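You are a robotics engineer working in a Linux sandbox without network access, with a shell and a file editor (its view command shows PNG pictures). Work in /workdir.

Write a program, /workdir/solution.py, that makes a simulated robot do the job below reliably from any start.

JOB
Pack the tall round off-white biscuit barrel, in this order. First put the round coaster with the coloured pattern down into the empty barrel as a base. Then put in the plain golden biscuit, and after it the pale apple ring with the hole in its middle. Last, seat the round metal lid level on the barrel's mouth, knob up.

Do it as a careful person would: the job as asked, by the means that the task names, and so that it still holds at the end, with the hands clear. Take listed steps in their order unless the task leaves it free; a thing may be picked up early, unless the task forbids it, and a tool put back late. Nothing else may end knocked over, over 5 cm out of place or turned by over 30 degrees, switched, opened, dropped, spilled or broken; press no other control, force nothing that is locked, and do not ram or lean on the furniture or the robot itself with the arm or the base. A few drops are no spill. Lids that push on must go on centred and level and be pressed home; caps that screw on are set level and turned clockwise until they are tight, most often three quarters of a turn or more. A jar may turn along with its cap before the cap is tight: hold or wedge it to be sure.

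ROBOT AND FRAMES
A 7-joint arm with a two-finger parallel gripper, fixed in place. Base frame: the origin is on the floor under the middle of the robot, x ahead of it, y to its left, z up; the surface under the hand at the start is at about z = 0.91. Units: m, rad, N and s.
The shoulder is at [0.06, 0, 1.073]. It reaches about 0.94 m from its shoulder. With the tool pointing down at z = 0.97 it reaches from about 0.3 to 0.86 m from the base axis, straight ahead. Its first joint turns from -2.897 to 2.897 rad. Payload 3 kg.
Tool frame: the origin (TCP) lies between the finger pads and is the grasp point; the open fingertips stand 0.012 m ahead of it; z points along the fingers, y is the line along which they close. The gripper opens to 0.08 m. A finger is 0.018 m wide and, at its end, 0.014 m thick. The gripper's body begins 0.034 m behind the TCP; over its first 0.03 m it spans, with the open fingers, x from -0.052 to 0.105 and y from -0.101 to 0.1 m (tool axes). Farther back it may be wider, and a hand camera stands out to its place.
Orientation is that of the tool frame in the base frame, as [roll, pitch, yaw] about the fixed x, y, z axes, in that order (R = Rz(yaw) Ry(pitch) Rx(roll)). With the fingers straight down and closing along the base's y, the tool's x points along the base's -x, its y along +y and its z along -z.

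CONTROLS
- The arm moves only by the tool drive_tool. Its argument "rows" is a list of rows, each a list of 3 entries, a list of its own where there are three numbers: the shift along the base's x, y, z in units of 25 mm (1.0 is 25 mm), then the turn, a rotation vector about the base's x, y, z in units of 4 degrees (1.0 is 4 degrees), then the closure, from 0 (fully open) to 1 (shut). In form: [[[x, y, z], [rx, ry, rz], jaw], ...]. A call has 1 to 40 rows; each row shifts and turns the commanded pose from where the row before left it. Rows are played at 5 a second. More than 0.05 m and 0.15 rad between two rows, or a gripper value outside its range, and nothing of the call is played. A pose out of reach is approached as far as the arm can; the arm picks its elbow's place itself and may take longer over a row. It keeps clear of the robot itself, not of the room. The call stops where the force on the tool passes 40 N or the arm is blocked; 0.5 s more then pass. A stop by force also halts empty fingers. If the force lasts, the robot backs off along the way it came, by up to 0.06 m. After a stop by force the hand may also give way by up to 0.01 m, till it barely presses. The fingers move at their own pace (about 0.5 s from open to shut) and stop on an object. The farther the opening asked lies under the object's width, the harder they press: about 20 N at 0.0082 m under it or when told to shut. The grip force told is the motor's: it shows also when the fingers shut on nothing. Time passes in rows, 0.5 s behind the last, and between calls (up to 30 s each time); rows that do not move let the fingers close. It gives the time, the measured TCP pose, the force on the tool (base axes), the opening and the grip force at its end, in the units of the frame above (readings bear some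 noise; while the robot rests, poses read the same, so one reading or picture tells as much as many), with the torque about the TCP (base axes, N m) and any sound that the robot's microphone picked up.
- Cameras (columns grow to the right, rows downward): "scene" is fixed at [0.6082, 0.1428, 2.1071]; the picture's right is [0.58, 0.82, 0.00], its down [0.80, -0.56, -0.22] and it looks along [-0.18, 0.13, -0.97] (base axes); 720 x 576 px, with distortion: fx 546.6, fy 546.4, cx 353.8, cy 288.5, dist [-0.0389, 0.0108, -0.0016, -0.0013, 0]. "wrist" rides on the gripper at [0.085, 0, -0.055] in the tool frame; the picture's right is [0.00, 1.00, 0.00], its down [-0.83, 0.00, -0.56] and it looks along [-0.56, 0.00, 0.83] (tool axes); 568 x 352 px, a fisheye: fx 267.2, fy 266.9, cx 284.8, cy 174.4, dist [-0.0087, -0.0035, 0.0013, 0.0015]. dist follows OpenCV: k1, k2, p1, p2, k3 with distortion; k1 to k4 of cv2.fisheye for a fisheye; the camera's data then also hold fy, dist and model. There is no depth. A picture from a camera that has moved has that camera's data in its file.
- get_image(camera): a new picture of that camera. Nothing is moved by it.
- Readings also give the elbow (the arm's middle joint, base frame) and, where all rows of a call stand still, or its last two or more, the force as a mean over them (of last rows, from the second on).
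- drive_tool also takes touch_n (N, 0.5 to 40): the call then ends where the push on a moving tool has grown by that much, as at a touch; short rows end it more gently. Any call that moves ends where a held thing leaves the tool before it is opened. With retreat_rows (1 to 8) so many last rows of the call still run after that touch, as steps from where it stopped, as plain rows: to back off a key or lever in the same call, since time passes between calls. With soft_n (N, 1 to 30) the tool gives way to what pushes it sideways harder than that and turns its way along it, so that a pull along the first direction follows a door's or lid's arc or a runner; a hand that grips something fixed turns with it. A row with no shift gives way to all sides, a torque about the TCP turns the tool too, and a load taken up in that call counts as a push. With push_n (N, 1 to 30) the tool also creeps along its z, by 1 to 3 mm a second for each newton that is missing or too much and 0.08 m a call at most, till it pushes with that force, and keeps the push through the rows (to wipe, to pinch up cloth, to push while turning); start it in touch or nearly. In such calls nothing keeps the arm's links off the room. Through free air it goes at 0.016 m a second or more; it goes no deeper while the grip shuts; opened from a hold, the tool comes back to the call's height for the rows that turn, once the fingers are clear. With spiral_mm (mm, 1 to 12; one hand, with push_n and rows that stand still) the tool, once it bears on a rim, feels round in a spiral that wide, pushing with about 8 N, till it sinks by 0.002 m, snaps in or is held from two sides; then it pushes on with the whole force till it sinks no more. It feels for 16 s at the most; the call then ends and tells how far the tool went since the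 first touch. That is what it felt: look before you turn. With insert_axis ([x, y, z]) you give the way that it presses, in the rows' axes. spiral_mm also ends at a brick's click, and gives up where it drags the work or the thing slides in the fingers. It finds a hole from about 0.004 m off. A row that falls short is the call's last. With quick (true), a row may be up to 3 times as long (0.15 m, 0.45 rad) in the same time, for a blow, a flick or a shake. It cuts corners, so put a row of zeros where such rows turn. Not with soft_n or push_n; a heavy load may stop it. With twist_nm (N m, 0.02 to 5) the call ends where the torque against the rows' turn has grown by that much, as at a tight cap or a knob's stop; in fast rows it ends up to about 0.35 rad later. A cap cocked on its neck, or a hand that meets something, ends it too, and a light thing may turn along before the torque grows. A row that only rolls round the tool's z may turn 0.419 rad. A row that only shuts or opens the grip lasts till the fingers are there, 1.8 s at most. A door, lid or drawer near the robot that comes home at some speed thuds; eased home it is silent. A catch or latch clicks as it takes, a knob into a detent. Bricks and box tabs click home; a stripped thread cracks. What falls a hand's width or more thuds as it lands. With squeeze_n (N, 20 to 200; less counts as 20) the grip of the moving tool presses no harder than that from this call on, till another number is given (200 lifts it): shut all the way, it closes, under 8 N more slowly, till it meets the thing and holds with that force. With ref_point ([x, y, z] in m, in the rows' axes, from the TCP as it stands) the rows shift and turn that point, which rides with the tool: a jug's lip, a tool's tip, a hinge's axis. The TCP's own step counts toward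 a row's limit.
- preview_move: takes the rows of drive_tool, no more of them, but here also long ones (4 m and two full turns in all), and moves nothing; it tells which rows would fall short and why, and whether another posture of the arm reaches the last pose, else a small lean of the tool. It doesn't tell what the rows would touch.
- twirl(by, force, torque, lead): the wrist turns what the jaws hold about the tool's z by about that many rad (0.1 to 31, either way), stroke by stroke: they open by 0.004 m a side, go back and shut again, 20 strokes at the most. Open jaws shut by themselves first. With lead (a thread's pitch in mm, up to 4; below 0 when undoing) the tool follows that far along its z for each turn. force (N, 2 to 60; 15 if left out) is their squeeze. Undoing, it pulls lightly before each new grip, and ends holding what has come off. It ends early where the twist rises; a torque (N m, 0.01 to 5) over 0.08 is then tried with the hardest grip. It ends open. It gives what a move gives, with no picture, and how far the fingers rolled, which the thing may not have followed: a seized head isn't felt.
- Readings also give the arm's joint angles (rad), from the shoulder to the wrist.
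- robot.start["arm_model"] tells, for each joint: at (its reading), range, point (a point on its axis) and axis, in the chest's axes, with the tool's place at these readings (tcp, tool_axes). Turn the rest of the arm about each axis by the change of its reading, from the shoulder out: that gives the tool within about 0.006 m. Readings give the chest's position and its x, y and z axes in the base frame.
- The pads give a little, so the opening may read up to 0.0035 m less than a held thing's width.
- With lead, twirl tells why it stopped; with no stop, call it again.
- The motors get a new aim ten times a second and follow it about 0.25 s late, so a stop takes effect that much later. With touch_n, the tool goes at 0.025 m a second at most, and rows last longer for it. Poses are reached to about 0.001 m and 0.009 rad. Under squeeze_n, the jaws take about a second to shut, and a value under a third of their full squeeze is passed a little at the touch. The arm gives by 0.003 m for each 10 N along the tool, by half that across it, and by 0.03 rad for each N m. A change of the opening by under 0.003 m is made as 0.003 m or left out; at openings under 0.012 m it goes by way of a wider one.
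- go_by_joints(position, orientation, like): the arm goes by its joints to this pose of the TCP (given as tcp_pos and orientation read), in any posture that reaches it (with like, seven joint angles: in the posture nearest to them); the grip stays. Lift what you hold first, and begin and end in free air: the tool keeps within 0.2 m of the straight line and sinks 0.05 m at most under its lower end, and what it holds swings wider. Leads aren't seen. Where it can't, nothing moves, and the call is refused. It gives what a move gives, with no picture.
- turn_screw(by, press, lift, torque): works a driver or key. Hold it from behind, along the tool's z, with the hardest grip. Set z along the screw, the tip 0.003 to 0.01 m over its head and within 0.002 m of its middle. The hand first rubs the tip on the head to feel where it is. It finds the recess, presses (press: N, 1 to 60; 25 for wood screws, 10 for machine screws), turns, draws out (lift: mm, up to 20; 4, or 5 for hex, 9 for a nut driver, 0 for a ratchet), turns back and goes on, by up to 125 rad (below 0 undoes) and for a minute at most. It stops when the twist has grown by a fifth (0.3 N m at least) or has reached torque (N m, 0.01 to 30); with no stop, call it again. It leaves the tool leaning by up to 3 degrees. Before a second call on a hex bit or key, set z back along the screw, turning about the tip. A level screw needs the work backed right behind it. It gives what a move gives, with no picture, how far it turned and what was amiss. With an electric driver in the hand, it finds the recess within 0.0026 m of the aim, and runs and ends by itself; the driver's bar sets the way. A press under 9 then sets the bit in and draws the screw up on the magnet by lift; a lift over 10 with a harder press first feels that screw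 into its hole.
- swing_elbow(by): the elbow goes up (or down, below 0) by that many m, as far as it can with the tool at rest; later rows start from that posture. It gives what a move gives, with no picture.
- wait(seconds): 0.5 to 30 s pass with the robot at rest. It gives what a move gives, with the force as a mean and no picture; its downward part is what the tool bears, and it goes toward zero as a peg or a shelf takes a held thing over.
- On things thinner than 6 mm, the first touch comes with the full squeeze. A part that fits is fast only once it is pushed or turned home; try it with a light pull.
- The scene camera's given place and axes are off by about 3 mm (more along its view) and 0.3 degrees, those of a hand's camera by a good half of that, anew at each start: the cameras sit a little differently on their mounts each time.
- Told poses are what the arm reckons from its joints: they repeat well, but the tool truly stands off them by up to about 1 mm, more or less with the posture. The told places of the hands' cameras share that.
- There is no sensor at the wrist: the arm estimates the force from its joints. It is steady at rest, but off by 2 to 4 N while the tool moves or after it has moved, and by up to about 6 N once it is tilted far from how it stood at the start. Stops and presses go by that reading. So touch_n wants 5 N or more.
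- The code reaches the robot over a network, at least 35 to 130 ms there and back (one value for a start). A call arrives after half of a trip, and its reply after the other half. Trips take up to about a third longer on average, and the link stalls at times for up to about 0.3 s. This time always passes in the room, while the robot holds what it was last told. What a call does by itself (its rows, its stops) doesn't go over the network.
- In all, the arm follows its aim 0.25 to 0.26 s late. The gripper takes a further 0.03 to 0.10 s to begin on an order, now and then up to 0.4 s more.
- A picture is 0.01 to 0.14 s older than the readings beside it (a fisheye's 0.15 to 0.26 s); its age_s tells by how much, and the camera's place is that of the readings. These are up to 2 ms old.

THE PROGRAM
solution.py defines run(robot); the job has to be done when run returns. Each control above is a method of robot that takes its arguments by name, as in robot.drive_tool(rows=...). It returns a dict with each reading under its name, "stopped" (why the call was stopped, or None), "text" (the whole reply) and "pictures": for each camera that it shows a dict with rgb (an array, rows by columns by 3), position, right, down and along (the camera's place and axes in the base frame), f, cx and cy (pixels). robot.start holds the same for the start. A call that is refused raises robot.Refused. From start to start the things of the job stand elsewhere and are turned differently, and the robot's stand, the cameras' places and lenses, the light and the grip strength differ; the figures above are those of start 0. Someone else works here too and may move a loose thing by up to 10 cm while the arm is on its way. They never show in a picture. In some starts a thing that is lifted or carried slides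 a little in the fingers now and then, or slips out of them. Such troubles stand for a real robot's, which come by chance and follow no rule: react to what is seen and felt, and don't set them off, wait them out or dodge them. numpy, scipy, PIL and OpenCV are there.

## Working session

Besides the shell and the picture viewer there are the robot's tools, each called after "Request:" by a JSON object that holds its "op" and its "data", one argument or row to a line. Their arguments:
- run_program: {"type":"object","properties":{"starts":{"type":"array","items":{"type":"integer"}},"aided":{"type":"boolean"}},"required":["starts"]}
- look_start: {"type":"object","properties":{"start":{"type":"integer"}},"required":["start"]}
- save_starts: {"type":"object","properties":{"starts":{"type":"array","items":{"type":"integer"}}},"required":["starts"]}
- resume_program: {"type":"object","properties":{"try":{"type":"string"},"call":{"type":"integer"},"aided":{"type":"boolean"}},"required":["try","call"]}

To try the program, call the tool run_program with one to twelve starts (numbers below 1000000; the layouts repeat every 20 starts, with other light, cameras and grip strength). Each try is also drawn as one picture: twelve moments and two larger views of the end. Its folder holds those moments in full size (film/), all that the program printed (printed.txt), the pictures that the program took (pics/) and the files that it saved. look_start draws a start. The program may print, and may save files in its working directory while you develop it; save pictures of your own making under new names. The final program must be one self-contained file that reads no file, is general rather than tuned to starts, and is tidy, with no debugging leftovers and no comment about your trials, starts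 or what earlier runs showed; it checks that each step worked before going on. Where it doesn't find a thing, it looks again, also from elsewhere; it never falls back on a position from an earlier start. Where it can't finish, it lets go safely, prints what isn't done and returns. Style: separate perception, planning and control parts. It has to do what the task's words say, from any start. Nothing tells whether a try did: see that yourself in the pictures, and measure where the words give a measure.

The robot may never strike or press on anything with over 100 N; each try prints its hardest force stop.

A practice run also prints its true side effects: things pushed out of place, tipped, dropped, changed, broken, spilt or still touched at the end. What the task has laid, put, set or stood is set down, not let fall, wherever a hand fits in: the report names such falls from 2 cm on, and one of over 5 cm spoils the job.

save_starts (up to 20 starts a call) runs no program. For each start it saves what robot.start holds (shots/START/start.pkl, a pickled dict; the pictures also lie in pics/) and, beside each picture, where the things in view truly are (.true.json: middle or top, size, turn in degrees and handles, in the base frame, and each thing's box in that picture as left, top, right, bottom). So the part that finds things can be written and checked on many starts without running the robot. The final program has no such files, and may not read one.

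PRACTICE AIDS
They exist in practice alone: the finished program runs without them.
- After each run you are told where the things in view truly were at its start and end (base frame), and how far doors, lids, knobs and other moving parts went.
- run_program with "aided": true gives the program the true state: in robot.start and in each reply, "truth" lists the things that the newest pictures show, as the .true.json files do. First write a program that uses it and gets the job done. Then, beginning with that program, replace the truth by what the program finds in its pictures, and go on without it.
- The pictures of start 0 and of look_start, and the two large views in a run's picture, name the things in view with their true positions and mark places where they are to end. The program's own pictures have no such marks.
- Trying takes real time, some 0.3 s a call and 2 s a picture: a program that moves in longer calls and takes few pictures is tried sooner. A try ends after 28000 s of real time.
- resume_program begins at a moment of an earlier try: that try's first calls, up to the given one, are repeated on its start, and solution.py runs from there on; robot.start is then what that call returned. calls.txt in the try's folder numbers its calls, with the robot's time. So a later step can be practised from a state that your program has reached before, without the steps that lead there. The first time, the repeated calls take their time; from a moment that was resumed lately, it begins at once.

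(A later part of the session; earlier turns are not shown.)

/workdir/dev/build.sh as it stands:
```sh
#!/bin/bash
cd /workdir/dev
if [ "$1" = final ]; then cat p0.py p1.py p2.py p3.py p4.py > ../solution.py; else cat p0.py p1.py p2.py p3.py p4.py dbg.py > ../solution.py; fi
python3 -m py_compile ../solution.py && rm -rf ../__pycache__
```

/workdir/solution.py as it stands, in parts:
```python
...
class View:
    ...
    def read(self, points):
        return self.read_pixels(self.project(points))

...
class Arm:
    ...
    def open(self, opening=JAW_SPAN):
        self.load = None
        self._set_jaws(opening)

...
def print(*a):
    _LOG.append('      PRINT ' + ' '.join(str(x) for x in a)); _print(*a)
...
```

```bash
cd /workdir; grep -n "touch True" runs/052_start9/log.txt runs/052_start3/log.txt | cut -c1-100; awk '/PRINT touch/{f=1} f' runs/052_start9/log.txt | cut -c1-250 | sed -E 's/coaster\[[^]]*\] //; s/biscuit\[[^]]*\] //; s/lid\[[^]]*\]//; s/barrel\[[^]]*\] //' | grep -v "NOTE confirm\|NOTE find_thing [blc]" | head -70; awk '/PRINT touch/{f=1} f' runs/052_start3/log.txt | cut -c1-250 | sed -E 's/coaster\[[^]]*\] //; s/biscuit\[[^]]*\] //; s/lid\[[^]]*\]//; s/barrel\[[^]]*\] //' | head -9
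```

```text
runs/052_start9/log.txt:43:      PRINT touch True Pose(point=array([0.2471, 0.4722, 0.9674]), headin
runs/052_start3/log.txt:40:      PRINT touch True Pose(point=array([0.2154, 0.5768, 0.9642]), headin
      PRINT touch True Pose(point=array([0.2471, 0.4722, 0.9674]), heading=3.2328747126461526, lean=array([1.6578, 0.1506, 0.    ]))
 25 PIC scene _run_module_as_main>_run_code>look ring[0.257, 0.473, 0.968]tilt90 
 26 [54] _run_code>open>_set_jaws>_work_jaws  p=[0.2471, 0.4724, 0.9671] F=[-1.1, 0.2, 2.3] w=0.08 g=0.1  
 27 [56] _run_module_as_main>_run_code>move>stroke  p=[0.1975, 0.4683, 0.967] F=[-1.1, -0.9, 2.3] w=0.08 g=0.1  
 28 [58] _run_module_as_main>_run_code>move>stroke  p=[0.1972, 0.4683, 1.1299] F=[-0.1, -0.9, 1.1] w=0.08 g=0.1  
 29 [61] _run_module_as_main>_run_code>move>stroke  p=[0.1968, 0.469, 1.1298] F=[-0.3, -0.7, 0.5] w=0.08 g=0.1  
 30 PIC scene _run_module_as_main>_run_code>look ring[0.259, 0.477, 0.943]tilt90 
 31 [66] fetch_flat>locate>hints>travel>pass_over>stroke  p=[0.2912, 0.2915, 1.2711] F=[0.3, -1.4, -0.8] w=0.08 g=0.0  
 32 PIC wrist pack>fetch>fetch_flat>locate>hints>look ring[0.259, 0.477, 0.943]tilt90 
      NOTE find_thing apple ring None
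 33 [67] fetch_flat>locate>hints>travel>pass_over>stroke  p=[0.2925, 0.2926, 1.2697] F=[-0.1, -0.7, -0.5] w=0.08 g=0.1  
 34 PIC scene pack>fetch>fetch_flat>locate>hints>look ring[0.259, 0.477, 0.943]tilt90 
      NOTE find_thing apple ring None
 35 [71] fetch_flat>locate>hints>travel>pass_over>stroke  p=[0.538, 0.0439, 1.2699] F=[-0.2, 0.5, -0.1] w=0.08 g=0.0  
 36 PIC wrist pack>fetch>fetch_flat>locate>hints>look ring[0.259, 0.477, 0.943]tilt90 
      NOTE find_thing apple ring None
 37 [72] fetch_flat>locate>hints>travel>pass_over>stroke  p=[0.5397, 0.0443, 1.2694] F=[-0.7, 1.0, -0.2] w=0.08 g=0.0  
 38 PIC scene pack>fetch>fetch_flat>locate>hints>look ring[0.259, 0.477, 0.943]tilt90 
      NOTE find_thing apple ring None
 39 [77] fetch_flat>locate>hints>travel>pass_over>stroke  p=[0.08, 0.5035, 1.2695] F=[0.7, -0.1, 0.9] w=0.08 g=0.1  
 40 PIC wrist pack>fetch>fetch_flat>locate>hints>look ring[0.259, 0.477, 0.943]tilt90 
      NOTE find_thing apple ring None
 41 [78] fetch_flat>locate>hints>travel>pass_over>stroke  p=[0.0795, 0.5039, 1.2708] F=[1.7, -0.3, 0.9] w=0.08 g=0.1  
 42 PIC scene pack>fetch>fetch_flat>locate>hints>look ring[0.259, 0.477, 0.943]tilt90 
      NOTE find_thing apple ring None
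 43 [82] has_arrived>read_floor>centre_over_barrel>travel>pass_over>stroke  p=[0.3558, 0.5554, 1.1283] F=[0.5, 0.3, 0.2] w=0.08 g=0.0  
 44 PIC wrist pack>has_arrived>read_floor>centre_over_barrel>look ring[0.259, 0.477, 0.943]tilt90 
      NOTE changed_area 0.0
 45 [85] pack>tip_over>travel>pass_over>stroke  p=[0.2918, 0.2916, 1.2697] F=[1.6, 0.8, 0.0] w=0.08 g=0.0  
 46 PIC wrist _run_code>pack>tip_over>look ring[0.259, 0.477, 0.943]tilt90 
 47 [88] pack>tip_over>travel>pass_over>stroke  p=[0.5394, 0.044, 1.2709] F=[0.3, -0.1, 1.3] w=0.08 g=0.1  
 48 PIC wrist _run_code>pack>tip_over>look ring[0.259, 0.477, 0.943]tilt90 
 49 [93] pack>tip_over>travel>pass_over>stroke  p=[0.0793, 0.5046, 1.2703] F=[0.6, -0.1, 0.2] w=0.08 g=0.0  
 50 PIC wrist _run_code>pack>tip_over>look ring[0.259, 0.477, 0.943]tilt90 
      NOTE find_upright (array([0.2658, 0.4657, 0.91  ]), array([1., 0., 0.]))
 51 [95] pack>tip_over>travel>pass_over>stroke  p=[0.2524, 0.4514, 1.23] F=[0.3, 0.6, 0.3] w=0.08 g=0.1  
 52 PIC wrist _run_code>pack>tip_over>look ring[0.259, 0.477, 0.943]tilt90 
      NOTE plan_tip (Pose(point=array([0.2238, 0.4657, 0.9668]), heading=np.float64(0.5992556057168797), lean=array([0.4129, 0.282 , 0.    ])), array([0.06, 0.  , 0.  ]))
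 53 [100] pack>tip_over>open>_set_jaws>_work_jaws  p=[0.2515, 0.4516, 1.2295] F=[0.2, -0.1, 0.0] w=0.0 g=21.9  
 54 [101] pack>tip_over>descend>travel>pass_over>stroke  p=[0.2241, 0.4653, 1.13] F=[0.3, 0.2, 0.3] w=0.0 g=22.6  
 55 [102] pack>tip_over>descend>pass_over>stroke  p=[0.2235, 0.4654, 1.1047] F=[-0.5, -0.5, 1.2] w=0.0 g=21.9  
 56 [108] pack>tip_over>descend>feel {'touch_n': 8} p=[0.2233, 0.4662, 0.9666] F=[-0.9, 0.2, 1.8] w=0.0 g=22.0  
 57 [111] pack>tip_over>feel {'touch_n': 6} p=[0.2847, 0.4647, 0.9671] F=[-0.2, 0.3, 1.0] w=0.0 g=21.1  
      PRINT Setback: the apple ring is not to be seen on the counter.
 58 [113] fetch_flat>locate>overlook>travel>pass_over>stroke  p=[0.2845, 0.4651, 1.105] F=[0.1, 1.1, -1.0] w=0.0 g=22.3  
 59 [114] fetch_flat>locate>overlook>travel>pass_over>stroke  p=[0.2841, 0.465, 1.1297] F=[0.2, -0.1, 1.7] w=0.0 g=21.8  
 60 [115] fetch_flat>locate>overlook>travel>pass_over>stroke  p=[0.2861, 0.4514, 1.2303] F=[0.2, -0.1, 1.2] w=0.0 g=22.0  
 61 PIC wrist pack>fetch>fetch_flat>locate>overlook>look ring[0.279, 0.469, 0.914] 
      NOTE find_thing apple ring [0.2799 0.4676 0.91  ]
      NOTE plan_grip Pose(point=array([0.2799, 0.4676, 0.9248]), heading=np.float64(0.5077936420959809), lean=array([0.4369, 0.2431, 0.    ]))
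 62 [118] take_from_above>touch_down>hover_over>travel>pass_over>stroke  p=[0.2796, 0.4681, 1.1299] F=[1.0, 0.0, 1.2] w=0.0 g=22.2  
 63 [120] take_from_above>touch_down>hover_over>open>_set_jaws>_work_jaws  p=[0.2798, 0.4678, 1.1298] F=[0.6, 0.2, 0.6] w=0.08 g=0.0  
 64 [120] touch_down>hover_over>descend>travel>pass_over>stroke  p=[0.2797, 0.4679, 1.1298] F=[0.5, 0.2, 0.6] w=0.08 g=0.1  
 65 [121] take_from_above>touch_down>hover_over>descend>pass_over>stroke  p=[0.2798, 0.4671, 1.1054] F=[1.0, -0.3, 1.0] w=0.08 g=0.1  
 66 [128] fetch_flat>take_from_above>touch_down>hover_over>descend>feel {'touch_n': 8} p=[0.2796, 0.4672, 0.9509] F=[0.4, 0.5, 0.7] w=0.08 g=0.0  
 67 PIC wrist fetch>fetch_flat>take_from_above>touch_down>hover_over>recheck>look ring[0.279, 0.469, 0.914] 
 68 [129] fetch_flat>take_from_above>touch_down>hover_over>move>stroke  p=[0.2808, 0.4707, 0.9415] F=[0.9, -0.4, 1.2] w=0.08 g=0.1  
 69 [134] pack>fetch>fetch_flat>take_from_above>touch_down>feel {'touch_n': 5} p=[0.2809, 0.4697, 0.9252] F=[-0.2, -0.2, 0.9] w=0.08 g=0.1 stopped in row 19: the force on the tool changed by as much as was asked; the commanded pose now lies on the ro
 70 PIC wrist pack>fetch>fetch_flat>take_from_above>touch_down>recheck>look ring[0.279, 0.469, 0.914] 
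 71 [134] pack>fetch>fetch_flat>take_from_above>move>stroke  p=[0.281, 0.47, 0.927] F=[0.5, 0.3, 0.3] w=0.08 g=0.0  
 72 [136] fetch>fetch_flat>take_from_above>grip>_set_jaws>_work_jaws {'squeeze_n': 20} p=[0.2809, 0.4701, 0.9271] F=[-0.7, 0.3, 0.9] w=0.071 g=0.0  
 73 [137] fetch>fetch_flat>take_from_above>grip>_set_jaws>_work_jaws {'squeeze_n': 20} p=[0.2809, 0.4701, 0.927] F=[-0.8, 0.4, 0.9] w=0.0645 g=9.6  
 74 [138] pack>fetch>fetch_flat>lift>move>stroke  p=[0.2809, 0.4701, 0.9565] F=[1.3, 0.0, -0.1] w=0.0645 g=9.7  
 75 [140] pack>drop_in>centre_over_barrel>travel>pass_over>stroke  p=[0.2801, 0.4701, 1.1356] F=[1.0, -0.3, 1.5] w=0.0645 g=9.7  
 76 [141] pack>drop_in>centre_over_barrel>travel>pass_over>stroke  p=[0.281, 0.4703, 1.1422] F=[-0.8, 0.3, 0.6] w=0.0645 g=9.6  
 77 [143] pack>drop_in>centre_over_barrel>travel>pass_over>stroke  p=[0.3839, 0.5257, 1.1431] F=[-0.7, -1.2, 1.2] w=0.0645 g=10.2  
 78 PIC wrist pack>drop_in>centre_over_barrel>look ring[0.381, 0.523, 1.131]tilt14 
 79 [144] pack>drop_in>move>stroke  p=[0.3858, 0.5296, 1.1295] F=[1.2, -0.1, 0.5] w=0.0645 g=9.5  
 80 [146] pack>drop_in>feel {'touch_n': 6} p=[0.3861, 0.5282, 1.0814] F=[0.7, -0.2, 2.4] w=0.0645 g=9.8  
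 81 PIC wrist pack>drop_in>recheck>look ring[0.382, 0.525, 1.069]tilt14 
      PRINT touch True Pose(point=array([0.2154, 0.5768, 0.9642]), heading=3.21728576867436, lean=array([1.6152, 0.1192, 0.    ]))
 23 PIC scene _run_module_as_main>_run_code>look ring[0.225, 0.578, 0.964]tilt90 
 24 [53] _run_code>open>_set_jaws>_work_jaws  p=[0.2154, 0.5768, 0.9642] F=[-1.9, -4.1, 2.3] w=0.0796 g=0.0  
 25 [55] _run_module_as_main>_run_code>move>stroke  p=[0.1656, 0.5723, 0.9645] F=[-2.0, -4.1, 0.9] w=0.0796 g=0.0  
 26 [56] _run_module_as_main>_run_code>move>stroke  p=[0.1659, 0.5726, 1.13] F=[-2.2, -2.7, 0.9] w=0.0796 g=0.1  
 27 [60] _run_module_as_main>_run_code>move>stroke  p=[0.1657, 0.5728, 1.1305] F=[-1.0, -0.8, -0.9] w=0.0796 g=0.1  
 28 PIC scene _run_module_as_main>_run_code>look ring[0.195, 0.574, 0.914]tilt180 
 29 [65] fetch_flat>locate>hints>travel>pass_over>stroke  p=[0.3293, 0.3249, 1.2681] F=[0.0, -0.9, -0.7] w=0.0796 g=0.0  
 30 PIC wrist pack>fetch>fetch_flat>locate>hints>look ring[0.195, 0.574, 0.914]tilt180 
```

```bash
cd /workdir; bash dev/build.sh final; cp solution.py dev/final_v3.py; wc solution.py; awk 'length>112' solution.py | wc -l; python3 -m pyflakes solution.py 2>&1 | head; python3 - <<'E'
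import ast,re
s=open('solution.py').read(); t=ast.parse(s)
names=set()
for n in ast.walk(t):
    if isinstance(n,(ast.FunctionDef,ast.ClassDef)): names.add(n.name)
for n in t.body:
    if isinstance(n,ast.Assign):
        for x in ast.walk(n.targets[0]):
            if isinstance(x,ast.Name): names.add(x.id)
print([n for n in names if len(re.findall(r'\b'+n+r'\b',s))<2])
E
grep -n "truth\|open(\"\|pickle\|print(" solution.py; cat dev/chk.py
```

```text
 1551  7613 66069 solution.py
0
python3.13: No module named pyflakes
['run']
1425:                    print(f"The {shape.name} was let go inside the barrel and is nowhere else.")
1533:            print(f"Setback: {setback}.")
1549:        print("Not done: " + "; ".join(step[0] for step in steps) + ".")
1551:        print("The barrel is packed and closed.")
# montage of the three pictures into the barrel per run (camera ~over the barrel, heading sideways)
import sys,glob,json,re,numpy as np,cv2
from PIL import Image,ImageDraw
exec(open('/workdir/dev/p0.py').read()); exec(open('/workdir/dev/p1.py').read())
runs=sorted(glob.glob('/workdir/runs/'+sys.argv[1])); B=json.loads(sys.argv[2]) if len(sys.argv)>2 else {}
tiles=[]
for r in runs:
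    ps=[]
    for f in sorted(glob.glob(r+'/pics/*_wrist.json')):
        d=json.load(open(f)); d['rgb']=np.array(Image.open(f[:-5]+'.png').convert('RGB')); ps.append((f,d))
    # barrel = under the lid at the last wrist picture
    last=ps[-1][1]; v=View(last); cam=v.position
    right=v.axes[0]; al=at_height(v.axes[2],0); b=cam+0.085*unit(al)
    sel=[]
    for f,d in ps:
        p=np.array(d['position'])
        if gap(p,b)<0.07 and 1.15<p[2]<1.23: sel.append((f,d))
    row=[]
    for f,d in sel[-3:]:
        v=View(d); s=np.linspace(-.09,.09,130); x,y=np.meshgrid(s,-s)
        px=v.project(at_height(b,.925)+np.dstack([x,y,0*x])).astype(np.float32)
        im=cv2.remap(d['rgb'],px,None,cv2.INTER_LINEAR); im=np.clip(im*(170/np.percentile(im,95)),0,255).astype(np.uint8)
        row.append(im)
    while len(row)<3: row.insert(0,np.zeros((130,130,3),np.uint8))
    t=Image.fromarray(np.hstack(row+[np.zeros((130,6,3),np.uint8)])); ImageDraw.Draw(t).text((2,2),r.split('_start')[-1]+' n=%d'%len(sel),fill=(0,255,255)); tiles.append(np.array(t))
while len(tiles)%3: tiles.append(0*tiles[0])
Image.fromarray(np.vstack([np.hstack(tiles[i:i+3]) for i in range(0,len(tiles),3)])).save('/workdir/dev/chk.png')
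```

Request:
{"op": "run_program", "data": {
  "starts": [3000,3021,3042,3063,3084,3105,3126,3147,3168,3189]
}}

```text
start 3000: the program ran to its end; ended at 220 s after 131 calls; force stops 0; side effects: none; picture: runs/053_start3000/film.png
truly, at the start (base frame, m): coaster middle [0.263, 0.52, 0.913], turned 60.0 degrees; biscuit barrel middle [0.468, 0.468, 1.0], turned 36.0 degrees; biscuit middle [0.236, 0.652, 0.914], turned -120.0 degrees; apple ring middle [0.556, 0.172, 0.914], turned 19.0 degrees; biscuit barrel lid middle [0.728, 0.1, 0.934], turned 45.0 degrees
truly, at the end (base frame, m): biscuit barrel middle [0.468, 0.468, 1.0], turned 36.0 degrees; biscuit barrel lid middle [0.469, 0.467, 1.106], turned 81.0 degrees
truly, parts that move: kettle lid turns from 0 (shut) to 82 (open) degrees: -0 at the start, -0 to -0 on the way, -0 at the end; kettle switch turns from 0 (shut) to 14 (open) degrees: 0 at the start, 0 to 0 on the way, 0 at the end; corner cupboard door turns from 0 (shut) to 82 (open) degrees: 0 at the start, 0 to 0 on the way, 0 at the end; toaster lever slides from 0 (shut) to 70 (open) mm: -0 at the start, -0 to -0 on the way, -0 at the end; top alcove drawer slides from 0 (shut) to 400 (open) mm: 0 at the start, 0 to 0 on the way, 0 at the end; middle alcove drawer slides from 0 (shut) to 400 (open) mm: 0 at the start, 0 to 0 on the way, 0 at the end
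The barrel is packed and closed.

start 3021: the program ran to its end; ended at 208 s after 123 calls; force stops 0; side effects: none; picture: runs/053_start3021/film.png
truly, at the start (base frame, m): coaster middle [0.601, 0.208, 0.913], turned 140.0 degrees; biscuit barrel middle [0.686, 0.016, 1.0], turned 7.0 degrees; biscuit middle [0.519, 0.358, 0.914], turned 14.0 degrees; apple ring middle [0.526, -0.29, 0.914], turned -136.0 degrees; biscuit barrel lid middle [0.618, -0.466, 0.934], turned -41.0 degrees
truly, at the end (base frame, m): biscuit barrel middle [0.686, 0.016, 1.0], turned 7.0 degrees; biscuit barrel lid middle [0.687, 0.016, 1.106], turned 12.0 degrees
truly, parts that move: kettle lid turns from 0 (shut) to 82 (open) degrees: -0 at the start, -0 to -0 on the way, -0 at the end; kettle switch turns from 0 (shut) to 14 (open) degrees: 0 at the start, 0 to 0 on the way, 0 at the end; corner cupboard door turns from 0 (shut) to 82 (open) degrees: 0 at the start, 0 to 0 on the way, 0 at the end; top alcove drawer slides from 0 (shut) to 400 (open) mm: 0 at the start, 0 to 0 on the way, 0 at the end; toaster lever slides from 0 (shut) to 70 (open) mm: -0 at the start, -0 to -0 on the way, -0 at the end; middle alcove drawer slides from 0 (shut) to 400 (open) mm: 0 at the start, 0 to 0 on the way, 0 at the end
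The barrel is packed and closed.

start 3042: the program ran to its end; ended at 274 s after 162 calls; force stops 0; side effects: none; picture: runs/053_start3042/film.png
truly, at the start (base frame, m): coaster middle [0.267, 0.5, 0.913], turned 137.0 degrees; biscuit barrel middle [0.455, 0.37, 1.0], turned -48.0 degrees; biscuit middle [0.199, 0.59, 0.914], turned -45.0 degrees; apple ring middle [0.515, 0.218, 0.914], turned 45.0 degrees; biscuit barrel lid middle [0.71, 0.129, 0.934], turned -46.0 degrees
truly, at the end (base frame, m): biscuit barrel middle [0.455, 0.37, 1.0], turned -48.0 degrees; biscuit barrel lid middle [0.454, 0.37, 1.106], turned -17.0 degrees
truly, parts that move: kettle lid turns from 0 (shut) to 82 (open) degrees: -0 at the start, -0 to -0 on the way, -0 at the end; corner cupboard door turns from 0 (shut) to 82 (open) degrees: 0 at the start, 0 to 0 on the way, 0 at the end; top alcove drawer slides from 0 (shut) to 400 (open) mm: 0 at the start, 0 to 0 on the way, 0 at the end; middle alcove drawer slides from 0 (shut) to 400 (open) mm: 0 at the start, 0 to 0 on the way, 0 at the end; toaster lever slides from 0 (shut) to 70 (open) mm: -0 at the start, -0 to -0 on the way, -0 at the end
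Setback: the lid slipped out of the fingers.
The barrel is packed and closed.

start 3063: the program ran to its end; ended at 260 s after 152 calls; force stops 0; side effects: none; picture: runs/053_start3063/film.png
truly, at the start (base frame, m): coaster middle [0.303, 0.54, 0.913], turned -138.0 degrees; biscuit barrel middle [0.468, 0.482, 1.0], turned -21.0 degrees; biscuit middle [0.198, 0.653, 0.914], turned 26.0 degrees; apple ring middle [0.643, 0.341, 0.914], turned 163.0 degrees; biscuit barrel lid middle [0.702, 0.158, 0.934], turned -108.0 degrees
truly, at the end (base frame, m): biscuit barrel middle [0.468, 0.482, 1.0], turned -21.0 degrees; biscuit barrel lid middle [0.468, 0.482, 1.106], turned -73.0 degrees
truly, parts that move: kettle lid turns from 0 (shut) to 82 (open) degrees: -0 at the start, -0 to -0 on the way, -0 at the end; corner cupboard door turns from 0 (shut) to 82 (open) degrees: 0 at the start, 0 to 0 on the way, 0 at the end; kettle switch turns from 0 (shut) to 14 (open) degrees: 0 at the start, 0 to 0 on the way, 0 at the end; top alcove drawer slides from 0 (shut) to 400 (open) mm: 0 at the start, 0 to 0 on the way, 0 at the end; toaster lever slides from 0 (shut) to 70 (open) mm: -0 at the start, -0 to -0 on the way, -0 at the end; middle alcove drawer slides from 0 (shut) to 400 (open) mm: 0 at the start, 0 to 0 on the way, 0 at the end
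Setback: the lid slipped out of the fingers.
The barrel is packed and closed.

start 3084: the program ran to its end; ended at 273 s after 158 calls; force stops 0; side effects: none; picture: runs/053_start3084/film.png
truly, at the start (base frame, m): coaster middle [0.542, 0.135, 0.913], turned -40.0 degrees; biscuit barrel middle [0.657, -0.095, 1.0], turned 12.0 degrees; biscuit middle [0.611, 0.267, 0.914], turned 136.0 degrees; apple ring middle [0.699, -0.231, 0.914], turned 88.0 degrees; biscuit barrel lid middle [0.55, -0.51, 0.934], turned 97.0 degrees
truly, at the end (base frame, m): biscuit barrel middle [0.657, -0.095, 1.0], turned 11.0 degrees; biscuit barrel lid middle [0.656, -0.096, 1.106], turned 129.0 degrees
truly, parts that move: kettle lid turns from 0 (shut) to 82 (open) degrees: -0 at the start, -0 to -0 on the way, -0 at the end; top alcove drawer slides from 0 (shut) to 400 (open) mm: 0 at the start, 0 to 0 on the way, 0 at the end; corner cupboard door turns from 0 (shut) to 82 (open) degrees: 0 at the start, 0 to 0 on the way, 0 at the end; kettle switch turns from 0 (shut) to 14 (open) degrees: 0 at the start, 0 to 0 on the way, 0 at the end; toaster lever slides from 0 (shut) to 70 (open) mm: -0 at the start, -0 to -0 on the way, -0 at the end; middle alcove drawer slides from 0 (shut) to 400 (open) mm: 0 at the start, 0 to 0 on the way, 0 at the end
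Setback: the biscuit slipped out of the fingers.
Setback: the lid slipped out of the fingers.
The barrel is packed and closed.

start 3105: the program ran to its end; ended at 206 s after 129 calls; force stops 0; side effects: none; picture: runs/053_start3105/film.png
truly, at the start (base frame, m): coaster middle [0.301, 0.557, 0.913], turned 148.0 degrees; biscuit barrel middle [0.501, 0.49, 1.0], turned -84.0 degrees; biscuit middle [0.238, 0.651, 0.914], turned -46.0 degrees; apple ring middle [0.528, 0.283, 0.914], turned -90.0 degrees; biscuit barrel lid middle [0.772, 0.154, 0.934], turned -155.0 degrees
truly, at the end (base frame, m): biscuit barrel middle [0.502, 0.491, 1.0], turned -84.0 degrees; biscuit barrel lid middle [0.501, 0.49, 1.106], turned 139.0 degrees
truly, parts that move: kettle lid turns from 0 (shut) to 82 (open) degrees: -0 at the start, -0 to -0 on the way, -0 at the end; kettle switch turns from 0 (shut) to 14 (open) degrees: 0 at the start, 0 to 0 on the way, 0 at the end; corner cupboard door turns from 0 (shut) to 82 (open) degrees: 0 at the start, 0 to 0 on the way, 0 at the end; top alcove drawer slides from 0 (shut) to 400 (open) mm: 0 at the start, 0 to 0 on the way, 0 at the end; toaster lever slides from 0 (shut) to 70 (open) mm: -0 at the start, -0 to -0 on the way, -0 at the end; middle alcove drawer slides from 0 (shut) to 400 (open) mm: 0 at the start, 0 to 0 on the way, 0 at the end
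The barrel is packed and closed.

start 3126: the program ran to its end; ended at 218 s after 141 calls; force stops 0; side effects: none; picture: runs/053_start3126/film.png
truly, at the start (base frame, m): coaster middle [0.34, 0.537, 0.913], turned 45.0 degrees; biscuit barrel middle [0.544, 0.446, 1.0], turned 9.0 degrees; biscuit middle [0.282, 0.638, 0.914], turned 101.0 degrees; apple ring middle [0.617, 0.274, 0.914], turned 66.0 degrees; biscuit barrel lid middle [0.821, 0.114, 0.934], turned 173.0 degrees
truly, at the end (base frame, m): biscuit barrel middle [0.544, 0.446, 1.0], turned 10.0 degrees; biscuit barrel lid middle [0.544, 0.446, 1.106], turned -152.0 degrees
truly, parts that move: kettle lid turns from 0 (shut) to 82 (open) degrees: -0 at the start, -0 to -0 on the way, -0 at the end; kettle switch turns from 0 (shut) to 14 (open) degrees: 0 at the start, 0 to 0 on the way, 0 at the end; corner cupboard door turns from 0 (shut) to 82 (open) degrees: 0 at the start, 0 to 0 on the way, 0 at the end; top alcove drawer slides from 0 (shut) to 400 (open) mm: 0 at the start, 0 to 0 on the way, 0 at the end; toaster lever slides from 0 (shut) to 70 (open) mm: -0 at the start, -0 to -0 on the way, -0 at the end; middle alcove drawer slides from 0 (shut) to 400 (open) mm: 0 at the start, 0 to 0 on the way, 0 at the end
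Setback: the apple ring slipped out of the fingers.
The barrel is packed and closed.

start 3147: the program ran to its end; ended at 219 s after 125 calls; force stops 0; side effects: none; picture: runs/053_start3147/film.png
truly, at the start (base frame, m): coaster middle [0.359, 0.521, 0.913], turned -144.0 degrees; biscuit barrel middle [0.616, 0.373, 1.0], turned -42.0 degrees; biscuit middle [0.287, 0.592, 0.914], turned -49.0 degrees; apple ring middle [0.441, 0.437, 0.914], turned -35.0 degrees; biscuit barrel lid middle [0.9, 0.095, 0.934], turned 104.0 degrees
truly, at the end (base frame, m): biscuit barrel middle [0.617, 0.373, 1.0], turned -42.0 degrees; biscuit barrel lid middle [0.616, 0.373, 1.106], turned 159.0 degrees
truly, parts that move: kettle lid turns from 0 (shut) to 82 (open) degrees: -0 at the start, -0 to -0 on the way, -0 at the end; top alcove drawer slides from 0 (shut) to 400 (open) mm: 0 at the start, 0 to 0 on the way, 0 at the end; kettle switch turns from 0 (shut) to 14 (open) degrees: 0 at the start, 0 to 0 on the way, 0 at the end; corner cupboard door turns from 0 (shut) to 82 (open) degrees: 0 at the start, 0 to 0 on the way, 0 at the end; toaster lever slides from 0 (shut) to 70 (open) mm: -0 at the start, -0 to -0 on the way, -0 at the end
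The barrel is packed and closed.

start 3168: the program ran to its end; ended at 280 s after 161 calls; force stops 0; side effects: none; picture: runs/053_start3168/film.png
truly, at the start (base frame, m): coaster middle [0.371, 0.45, 0.913], turned 111.0 degrees; biscuit barrel middle [0.498, 0.58, 1.0], turned 148.0 degrees; biscuit middle [0.292, 0.542, 0.914], turned -107.0 degrees; apple ring middle [0.534, 0.363, 0.914], turned 69.0 degrees; biscuit barrel lid middle [0.718, 0.192, 0.934], turned -50.0 degrees
truly, at the end (base frame, m): biscuit barrel middle [0.498, 0.58, 1.0], turned 148.0 degrees; biscuit barrel lid middle [0.498, 0.58, 1.106], turned -12.0 degrees
truly, parts that move: kettle lid turns from 0 (shut) to 82 (open) degrees: -0 at the start, -0 to -0 on the way, -0 at the end; kettle switch turns from 0 (shut) to 14 (open) degrees: 0 at the start, 0 to 0 on the way, 0 at the end; top alcove drawer slides from 0 (shut) to 400 (open) mm: 0 at the start, 0 to 0 on the way, 0 at the end; toaster lever slides from 0 (shut) to 70 (open) mm: -0 at the start, -0 to -0 on the way, -0 at the end; middle alcove drawer slides from 0 (shut) to 400 (open) mm: 0 at the start, 0 to 0 on the way, 0 at the end
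Setback: the apple ring is no longer where it was.
Setback: the lid slipped out of the fingers.
The barrel is packed and closed.

start 3189: the program ran to its end; ended at 224 s after 126 calls; force stops 0; side effects: none; picture: runs/053_start3189/film.png
truly, at the start (base frame, m): coaster middle [0.257, 0.598, 0.913], turned -63.0 degrees; biscuit barrel middle [0.44, 0.54, 1.0], turned -130.0 degrees; biscuit middle [0.11, 0.637, 0.914], turned 143.0 degrees; apple ring middle [0.559, 0.414, 0.914], turned -18.0 degrees; biscuit barrel lid middle [0.629, 0.203, 0.934], turned 162.0 degrees
truly, at the end (base frame, m): biscuit barrel middle [0.44, 0.54, 1.0], turned -130.0 degrees; biscuit barrel lid middle [0.44, 0.541, 1.106], turned -65.0 degrees
truly, parts that move: kettle lid turns from 0 (shut) to 82 (open) degrees: -0 at the start, -0 to -0 on the way, -0 at the end; kettle switch turns from 0 (shut) to 14 (open) degrees: 0 at the start, 0 to 0 on the way, 0 at the end; corner cupboard door turns from 0 (shut) to 82 (open) degrees: 0 at the start, 0 to 0 on the way, 0 at the end; top alcove drawer slides from 0 (shut) to 400 (open) mm: 0 at the start, 0 to 0 on the way, 0 at the end; toaster lever slides from 0 (shut) to 70 (open) mm: -0 at the start, -0 to -0 on the way, -0 at the end; middle alcove drawer slides from 0 (shut) to 400 (open) mm: 0 at the start, 0 to 0 on the way, 0 at the end
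The barrel is packed and closed.
```

```bash
cd /workdir; cmp solution.py dev/final_v3.py && echo same; ls runs | tail -12; python3 dev/chk.py '053*'
```

```text
same
052_start5
052_start9
053_start3000
053_start3021
053_start3042
053_start3063
053_start3084
053_start3105
053_start3126
053_start3147
053_start3168
053_start3189
```

View /workdir/dev/chk.png

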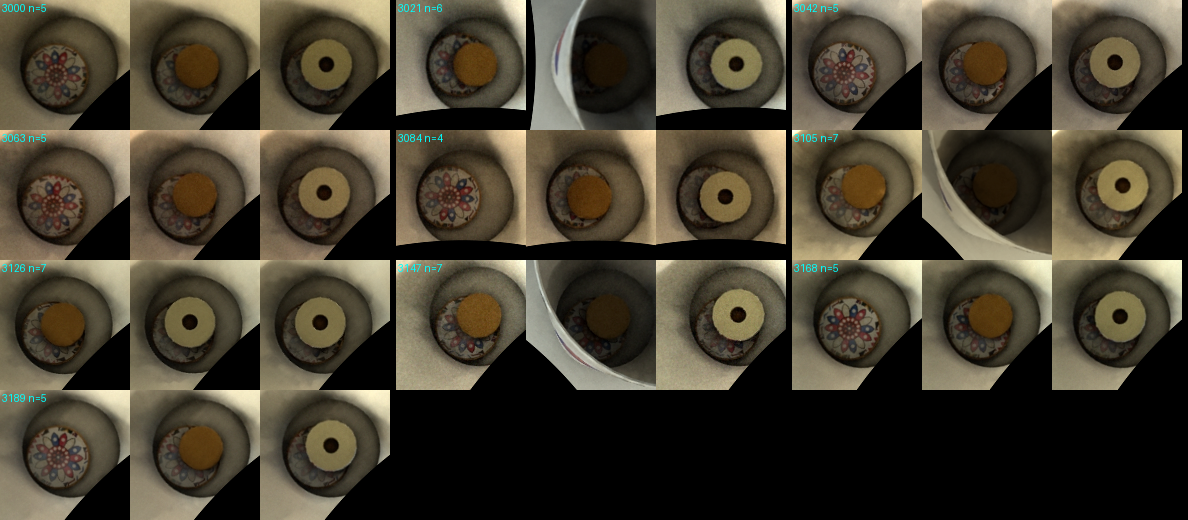

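Request:
{"op": "run_program", "data": {
  "starts": [3210,3231,3252,3273,3294,3315,3336,3357,3378,3399]
}}

```text
start 3210: the program ran to its end; ended at 227 s after 134 calls; force stops 0; side effects: none; picture: runs/054_start3210/film.png
truly, at the start (base frame, m): coaster middle [0.333, 0.443, 0.913], turned 59.0 degrees; biscuit barrel middle [0.492, 0.515, 1.0], turned -118.0 degrees; biscuit middle [0.161, 0.564, 0.914], turned 139.0 degrees; apple ring middle [0.459, 0.278, 0.914], turned -2.0 degrees; biscuit barrel lid middle [0.638, 0.191, 0.934], turned -116.0 degrees
truly, at the end (base frame, m): biscuit barrel middle [0.493, 0.515, 1.0], turned -118.0 degrees; biscuit barrel lid middle [0.492, 0.515, 1.106], turned -88.0 degrees
truly, parts that move: kettle lid turns from 0 (shut) to 82 (open) degrees: -0 at the start, -0 to -0 on the way, -0 at the end; kettle switch turns from 0 (shut) to 14 (open) degrees: 0 at the start, 0 to 0 on the way, 0 at the end; top alcove drawer slides from 0 (shut) to 400 (open) mm: 0 at the start, 0 to 0 on the way, 0 at the end; corner cupboard door turns from 0 (shut) to 82 (open) degrees: 0 at the start, 0 to 0 on the way, 0 at the end; middle alcove drawer slides from 0 (shut) to 400 (open) mm: 0 at the start, 0 to 0 on the way, 0 at the end; toaster lever slides from 0 (shut) to 70 (open) mm: -0 at the start, -0 to -0 on the way, -0 at the end
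Setback: the biscuit is no longer where it was.
The barrel is packed and closed.

start 3231: the program ran to its end; ended at 210 s after 125 calls; force stops 0; side effects: none; picture: runs/054_start3231/film.png
truly, at the start (base frame, m): coaster middle [0.339, 0.537, 0.913], turned 45.0 degrees; biscuit barrel middle [0.48, 0.431, 1.0], turned -159.0 degrees; biscuit middle [0.228, 0.602, 0.914], turned -71.0 degrees; apple ring middle [0.72, 0.318, 0.914], turned 58.0 degrees; biscuit barrel lid middle [0.835, 0.103, 0.934], turned -32.0 degrees
truly, at the end (base frame, m): biscuit barrel middle [0.481, 0.432, 1.0], turned -159.0 degrees; biscuit barrel lid middle [0.481, 0.433, 1.106], turned 2.0 degrees
truly, parts that move: kettle lid turns from 0 (shut) to 82 (open) degrees: -0 at the start, -0 to -0 on the way, -0 at the end; corner cupboard door turns from 0 (shut) to 82 (open) degrees: 0 at the start, 0 to 0 on the way, 0 at the end; top alcove drawer slides from 0 (shut) to 400 (open) mm: 0 at the start, 0 to 0 on the way, 0 at the end; toaster lever slides from 0 (shut) to 70 (open) mm: -0 at the start, -0 to -0 on the way, -0 at the end; kettle switch turns from 0 (shut) to 14 (open) degrees: 0 at the start, 0 to 0 on the way, 0 at the end; middle alcove drawer slides from 0 (shut) to 400 (open) mm: 0 at the start, 0 to 0 on the way, 0 at the end
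The barrel is packed and closed.

start 3252: the program ran to its end; ended at 210 s after 126 calls; force stops 0; side effects: none; picture: runs/054_start3252/film.png
truly, at the start (base frame, m): coaster middle [0.247, 0.596, 0.913], turned 61.0 degrees; biscuit barrel middle [0.41, 0.485, 1.0], turned -121.0 degrees; biscuit middle [0.169, 0.684, 0.914], turned 24.0 degrees; apple ring middle [0.622, 0.43, 0.914], turned -115.0 degrees; biscuit barrel lid middle [0.667, 0.243, 0.934], turned 6.0 degrees
truly, at the end (base frame, m): biscuit barrel middle [0.41, 0.485, 1.0], turned -121.0 degrees; biscuit barrel lid middle [0.41, 0.484, 1.106], turned 36.0 degrees
truly, parts that move: kettle lid turns from 0 (shut) to 82 (open) degrees: -0 at the start, -0 to -0 on the way, -0 at the end; corner cupboard door turns from 0 (shut) to 82 (open) degrees: 0 at the start, 0 to 0 on the way, 0 at the end; top alcove drawer slides from 0 (shut) to 400 (open) mm: 0 at the start, 0 to 0 on the way, 0 at the end; kettle switch turns from 0 (shut) to 14 (open) degrees: 0 at the start, 0 to 0 on the way, 0 at the end; middle alcove drawer slides from 0 (shut) to 400 (open) mm: 0 at the start, 0 to 0 on the way, 0 at the end; toaster lever slides from 0 (shut) to 70 (open) mm: -0 at the start, -0 to -0 on the way, -0 at the end
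The barrel is packed and closed.

start 3273: the program ran to its end; ended at 222 s after 135 calls; force stops 0; side effects: none; picture: runs/054_start3273/film.png
truly, at the start (base frame, m): coaster middle [0.595, 0.228, 0.913], turned 10.0 degrees; biscuit barrel middle [0.716, 0.048, 1.0], turned -135.0 degrees; biscuit middle [0.579, 0.374, 0.914], turned -4.0 degrees; apple ring middle [0.734, -0.139, 0.914], turned 106.0 degrees; biscuit barrel lid middle [0.681, -0.294, 0.934], turned -170.0 degrees
truly, at the end (base frame, m): biscuit barrel middle [0.716, 0.047, 1.0], turned -134.0 degrees; biscuit barrel lid middle [0.716, 0.048, 1.106], turned -143.0 degrees
truly, parts that move: kettle lid turns from 0 (shut) to 82 (open) degrees: -0 at the start, -0 to -0 on the way, -0 at the end; corner cupboard door turns from 0 (shut) to 82 (open) degrees: 0 at the start, 0 to 0 on the way, 0 at the end; kettle switch turns from 0 (shut) to 14 (open) degrees: 0 at the start, 0 to 0 on the way, 0 at the end; top alcove drawer slides from 0 (shut) to 400 (open) mm: 0 at the start, 0 to 0 on the way, 0 at the end; toaster lever slides from 0 (shut) to 70 (open) mm: -0 at the start, -0 to -0 on the way, -0 at the end
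Setback: the biscuit is no longer where it was.
The barrel is packed and closed.

start 3294: the program ran to its end; ended at 204 s after 123 calls; force stops 0; side effects: none; picture: runs/054_start3294/film.png
truly, at the start (base frame, m): coaster middle [0.593, 0.195, 0.913], turned 28.0 degrees; biscuit barrel middle [0.745, -0.029, 1.0], turned -117.0 degrees; biscuit middle [0.591, 0.027, 0.914], turned 165.0 degrees; apple ring middle [0.604, -0.226, 0.914], turned -12.0 degrees; biscuit barrel lid middle [0.659, -0.532, 0.934], turned 47.0 degrees
truly, at the end (base frame, m): biscuit barrel middle [0.745, -0.029, 1.0], turned -117.0 degrees; biscuit barrel lid middle [0.745, -0.03, 1.106], turned 94.0 degrees
truly, parts that move: kettle lid turns from 0 (shut) to 82 (open) degrees: -0 at the start, -0 to -0 on the way, -0 at the end; kettle switch turns from 0 (shut) to 14 (open) degrees: 0 at the start, 0 to 0 on the way, 0 at the end; corner cupboard door turns from 0 (shut) to 82 (open) degrees: 0 at the start, 0 to 0 on the way, 0 at the end; top alcove drawer slides from 0 (shut) to 400 (open) mm: 0 at the start, 0 to 0 on the way, 0 at the end; toaster lever slides from 0 (shut) to 70 (open) mm: -0 at the start, -0 to -0 on the way, -0 at the end; middle alcove drawer slides from 0 (shut) to 400 (open) mm: 0 at the start, 0 to 0 on the way, 0 at the end
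The barrel is packed and closed.

start 3315: the program ran to its end; ended at 217 s after 127 calls; force stops 0; side effects: none; picture: runs/054_start3315/film.png
truly, at the start (base frame, m): coaster middle [0.291, 0.654, 0.913], turned -133.0 degrees; biscuit barrel middle [0.465, 0.498, 1.0], turned 135.0 degrees; biscuit middle [0.184, 0.707, 0.914], turned 161.0 degrees; apple ring middle [0.58, 0.355, 0.914], turned 33.0 degrees; biscuit barrel lid middle [0.673, 0.22, 0.934], turned 152.0 degrees
truly, at the end (base frame, m): biscuit barrel middle [0.466, 0.497, 1.0], turned 135.0 degrees; biscuit barrel lid middle [0.466, 0.497, 1.106], turned -179.0 degrees
truly, parts that move: kettle lid turns from 0 (shut) to 82 (open) degrees: -0 at the start, -0 to -0 on the way, -0 at the end; kettle switch turns from 0 (shut) to 14 (open) degrees: 0 at the start, 0 to 0 on the way, 0 at the end; corner cupboard door turns from 0 (shut) to 82 (open) degrees: 0 at the start, 0 to 0 on the way, 0 at the end; top alcove drawer slides from 0 (shut) to 400 (open) mm: 0 at the start, 0 to 0 on the way, 0 at the end; middle alcove drawer slides from 0 (shut) to 400 (open) mm: 0 at the start, 0 to 0 on the way, 0 at the end; toaster lever slides from 0 (shut) to 70 (open) mm: -0 at the start, -0 to -0 on the way, -0 at the end
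The barrel is packed and closed.

start 3336: the program ran to its end; ended at 254 s after 161 calls; force stops 0; side effects: none; picture: runs/054_start3336/film.png
truly, at the start (base frame, m): coaster middle [0.262, 0.54, 0.913], turned -131.0 degrees; biscuit barrel middle [0.476, 0.452, 1.0], turned 74.0 degrees; biscuit middle [0.247, 0.698, 0.914], turned -159.0 degrees; apple ring middle [0.528, 0.274, 0.914], turned -3.0 degrees; biscuit barrel lid middle [0.735, 0.198, 0.934], turned 106.0 degrees
truly, at the end (base frame, m): biscuit barrel middle [0.566, 0.437, 1.0], turned 76.0 degrees; biscuit barrel lid middle [0.567, 0.437, 1.106], turned 129.0 degrees
truly, parts that move: kettle lid turns from 0 (shut) to 82 (open) degrees: -0 at the start, -0 to -0 on the way, -0 at the end; kettle switch turns from 0 (shut) to 14 (open) degrees: 0 at the start, 0 to 0 on the way, 0 at the end; corner cupboard door turns from 0 (shut) to 82 (open) degrees: 0 at the start, 0 to 0 on the way, 0 at the end; top alcove drawer slides from 0 (shut) to 400 (open) mm: 0 at the start, 0 to 0 on the way, 0 at the end; toaster lever slides from 0 (shut) to 70 (open) mm: -0 at the start, -0 to -0 on the way, -0 at the end; middle alcove drawer slides from 0 (shut) to 400 (open) mm: 0 at the start, 0 to 0 on the way, 0 at the end
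Setback: the lid slipped out of the fingers.
The barrel is packed and closed.

start 3357: the program ran to its end; ended at 224 s after 125 calls; force stops 0; side effects: none; picture: runs/054_start3357/film.png
truly, at the start (base frame, m): coaster middle [0.331, 0.679, 0.913], turned -125.0 degrees; biscuit barrel middle [0.451, 0.555, 1.0], turned -115.0 degrees; biscuit middle [0.244, 0.75, 0.914], turned -66.0 degrees; apple ring middle [0.596, 0.371, 0.914], turned -57.0 degrees; biscuit barrel lid middle [0.715, 0.288, 0.934], turned -39.0 degrees
truly, at the end (base frame, m): biscuit barrel middle [0.451, 0.555, 1.0], turned -115.0 degrees; biscuit barrel lid middle [0.451, 0.555, 1.106], turned -10.0 degrees
truly, parts that move: kettle lid turns from 0 (shut) to 82 (open) degrees: -0 at the start, -0 to -0 on the way, -0 at the end; corner cupboard door turns from 0 (shut) to 82 (open) degrees: 0 at the start, 0 to 0 on the way, 0 at the end; kettle switch turns from 0 (shut) to 14 (open) degrees: 0 at the start, 0 to 0 on the way, 0 at the end; top alcove drawer slides from 0 (shut) to 400 (open) mm: 0 at the start, 0 to 0 on the way, 0 at the end; middle alcove drawer slides from 0 (shut) to 400 (open) mm: 0 at the start, 0 to 0 on the way, 0 at the end; toaster lever slides from 0 (shut) to 70 (open) mm: -0 at the start, -0 to -0 on the way, -0 at the end
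The barrel is packed and closed.

start 3378: the program ran to its end; ended at 216 s after 123 calls; force stops 0; side effects: none; picture: runs/054_start3378/film.png
truly, at the start (base frame, m): coaster middle [0.218, 0.561, 0.913], turned -145.0 degrees; biscuit barrel middle [0.402, 0.511, 1.0], turned -117.0 degrees; biscuit middle [0.169, 0.66, 0.914], turned -38.0 degrees; apple ring middle [0.556, 0.432, 0.914], turned -166.0 degrees; biscuit barrel lid middle [0.651, 0.181, 0.934], turned 44.0 degrees
truly, at the end (base frame, m): biscuit barrel middle [0.402, 0.511, 1.0], turned -117.0 degrees; biscuit barrel lid middle [0.403, 0.511, 1.106], turned 80.0 degrees
truly, parts that move: kettle lid turns from 0 (shut) to 82 (open) degrees: -0 at the start, -0 to -0 on the way, -0 at the end; corner cupboard door turns from 0 (shut) to 82 (open) degrees: 0 at the start, 0 to 0 on the way, 0 at the end; kettle switch turns from 0 (shut) to 14 (open) degrees: 0 at the start, 0 to 0 on the way, 0 at the end; top alcove drawer slides from 0 (shut) to 400 (open) mm: 0 at the start, 0 to 0 on the way, 0 at the end; toaster lever slides from 0 (shut) to 70 (open) mm: -0 at the start, -0 to -0 on the way, -0 at the end; middle alcove drawer slides from 0 (shut) to 400 (open) mm: 0 at the start, 0 to 0 on the way, 0 at the end
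The barrel is packed and closed.

start 3399: the program ran to its end; ended at 222 s after 130 calls; force stops 0; side effects: none; picture: runs/054_start3399/film.png
truly, at the start (base frame, m): coaster middle [0.321, 0.532, 0.913], turned -134.0 degrees; biscuit barrel middle [0.447, 0.402, 1.0], turned -23.0 degrees; biscuit middle [0.286, 0.653, 0.914], turned 133.0 degrees; apple ring middle [0.577, 0.231, 0.914], turned -125.0 degrees; biscuit barrel lid middle [0.744, 0.136, 0.934], turned 156.0 degrees
truly, at the end (base frame, m): biscuit barrel middle [0.447, 0.402, 1.0], turned -23.0 degrees; biscuit barrel lid middle [0.446, 0.402, 1.106], turned -172.0 degrees
truly, parts that move: corner cupboard door turns from 0 (shut) to 82 (open) degrees: 0 at the start, 0 to 0 on the way, 0 at the end; kettle lid turns from 0 (shut) to 82 (open) degrees: -0 at the start, -0 to -0 on the way, -0 at the end; top alcove drawer slides from 0 (shut) to 400 (open) mm: 0 at the start, 0 to 0 on the way, 0 at the end; toaster lever slides from 0 (shut) to 70 (open) mm: -0 at the start, -0 to -0 on the way, -0 at the end; middle alcove drawer slides from 0 (shut) to 400 (open) mm: 0 at the start, 0 to 0 on the way, 0 at the end
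The barrel is packed and closed.
```

```bash
cd /workdir; python3 dev/chk.py '054*'; cmp solution.py dev/final_v3.py && echo same; for r in runs/053* runs/054*; do echo "$r: $(tr '\n' ' ' < $r/printed.txt)"; done | grep Setback; grep -c "thud" runs/05[34]*/calls.txt | grep -v ':0'; head -5 runs/054_start3336/calls.txt | cut -c1-200
```

```text
same
runs/053_start3042: Setback: the lid slipped out of the fingers. The barrel is packed and closed. 
runs/053_start3063: Setback: the lid slipped out of the fingers. The barrel is packed and closed. 
runs/053_start3084: Setback: the biscuit slipped out of the fingers. Setback: the lid slipped out of the fingers. The barrel is packed and closed. 
runs/053_start3126: Setback: the apple ring slipped out of the fingers. The barrel is packed and closed. 
runs/053_start3168: Setback: the apple ring is no longer where it was. Setback: the lid slipped out of the fingers. The barrel is packed and closed. 
runs/054_start3210: Setback: the biscuit is no longer where it was. The barrel is packed and closed. 
runs/054_start3273: Setback: the biscuit is no longer where it was. The barrel is packed and closed. 
runs/054_start3336: Setback: the lid slipped out of the fingers. The barrel is packed and closed. 
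1 0.1 s get_image
2 5.9 s drive_tool
3 5.9 s get_image
4 6.9 s drive_tool
5 7.0 s get_image
```

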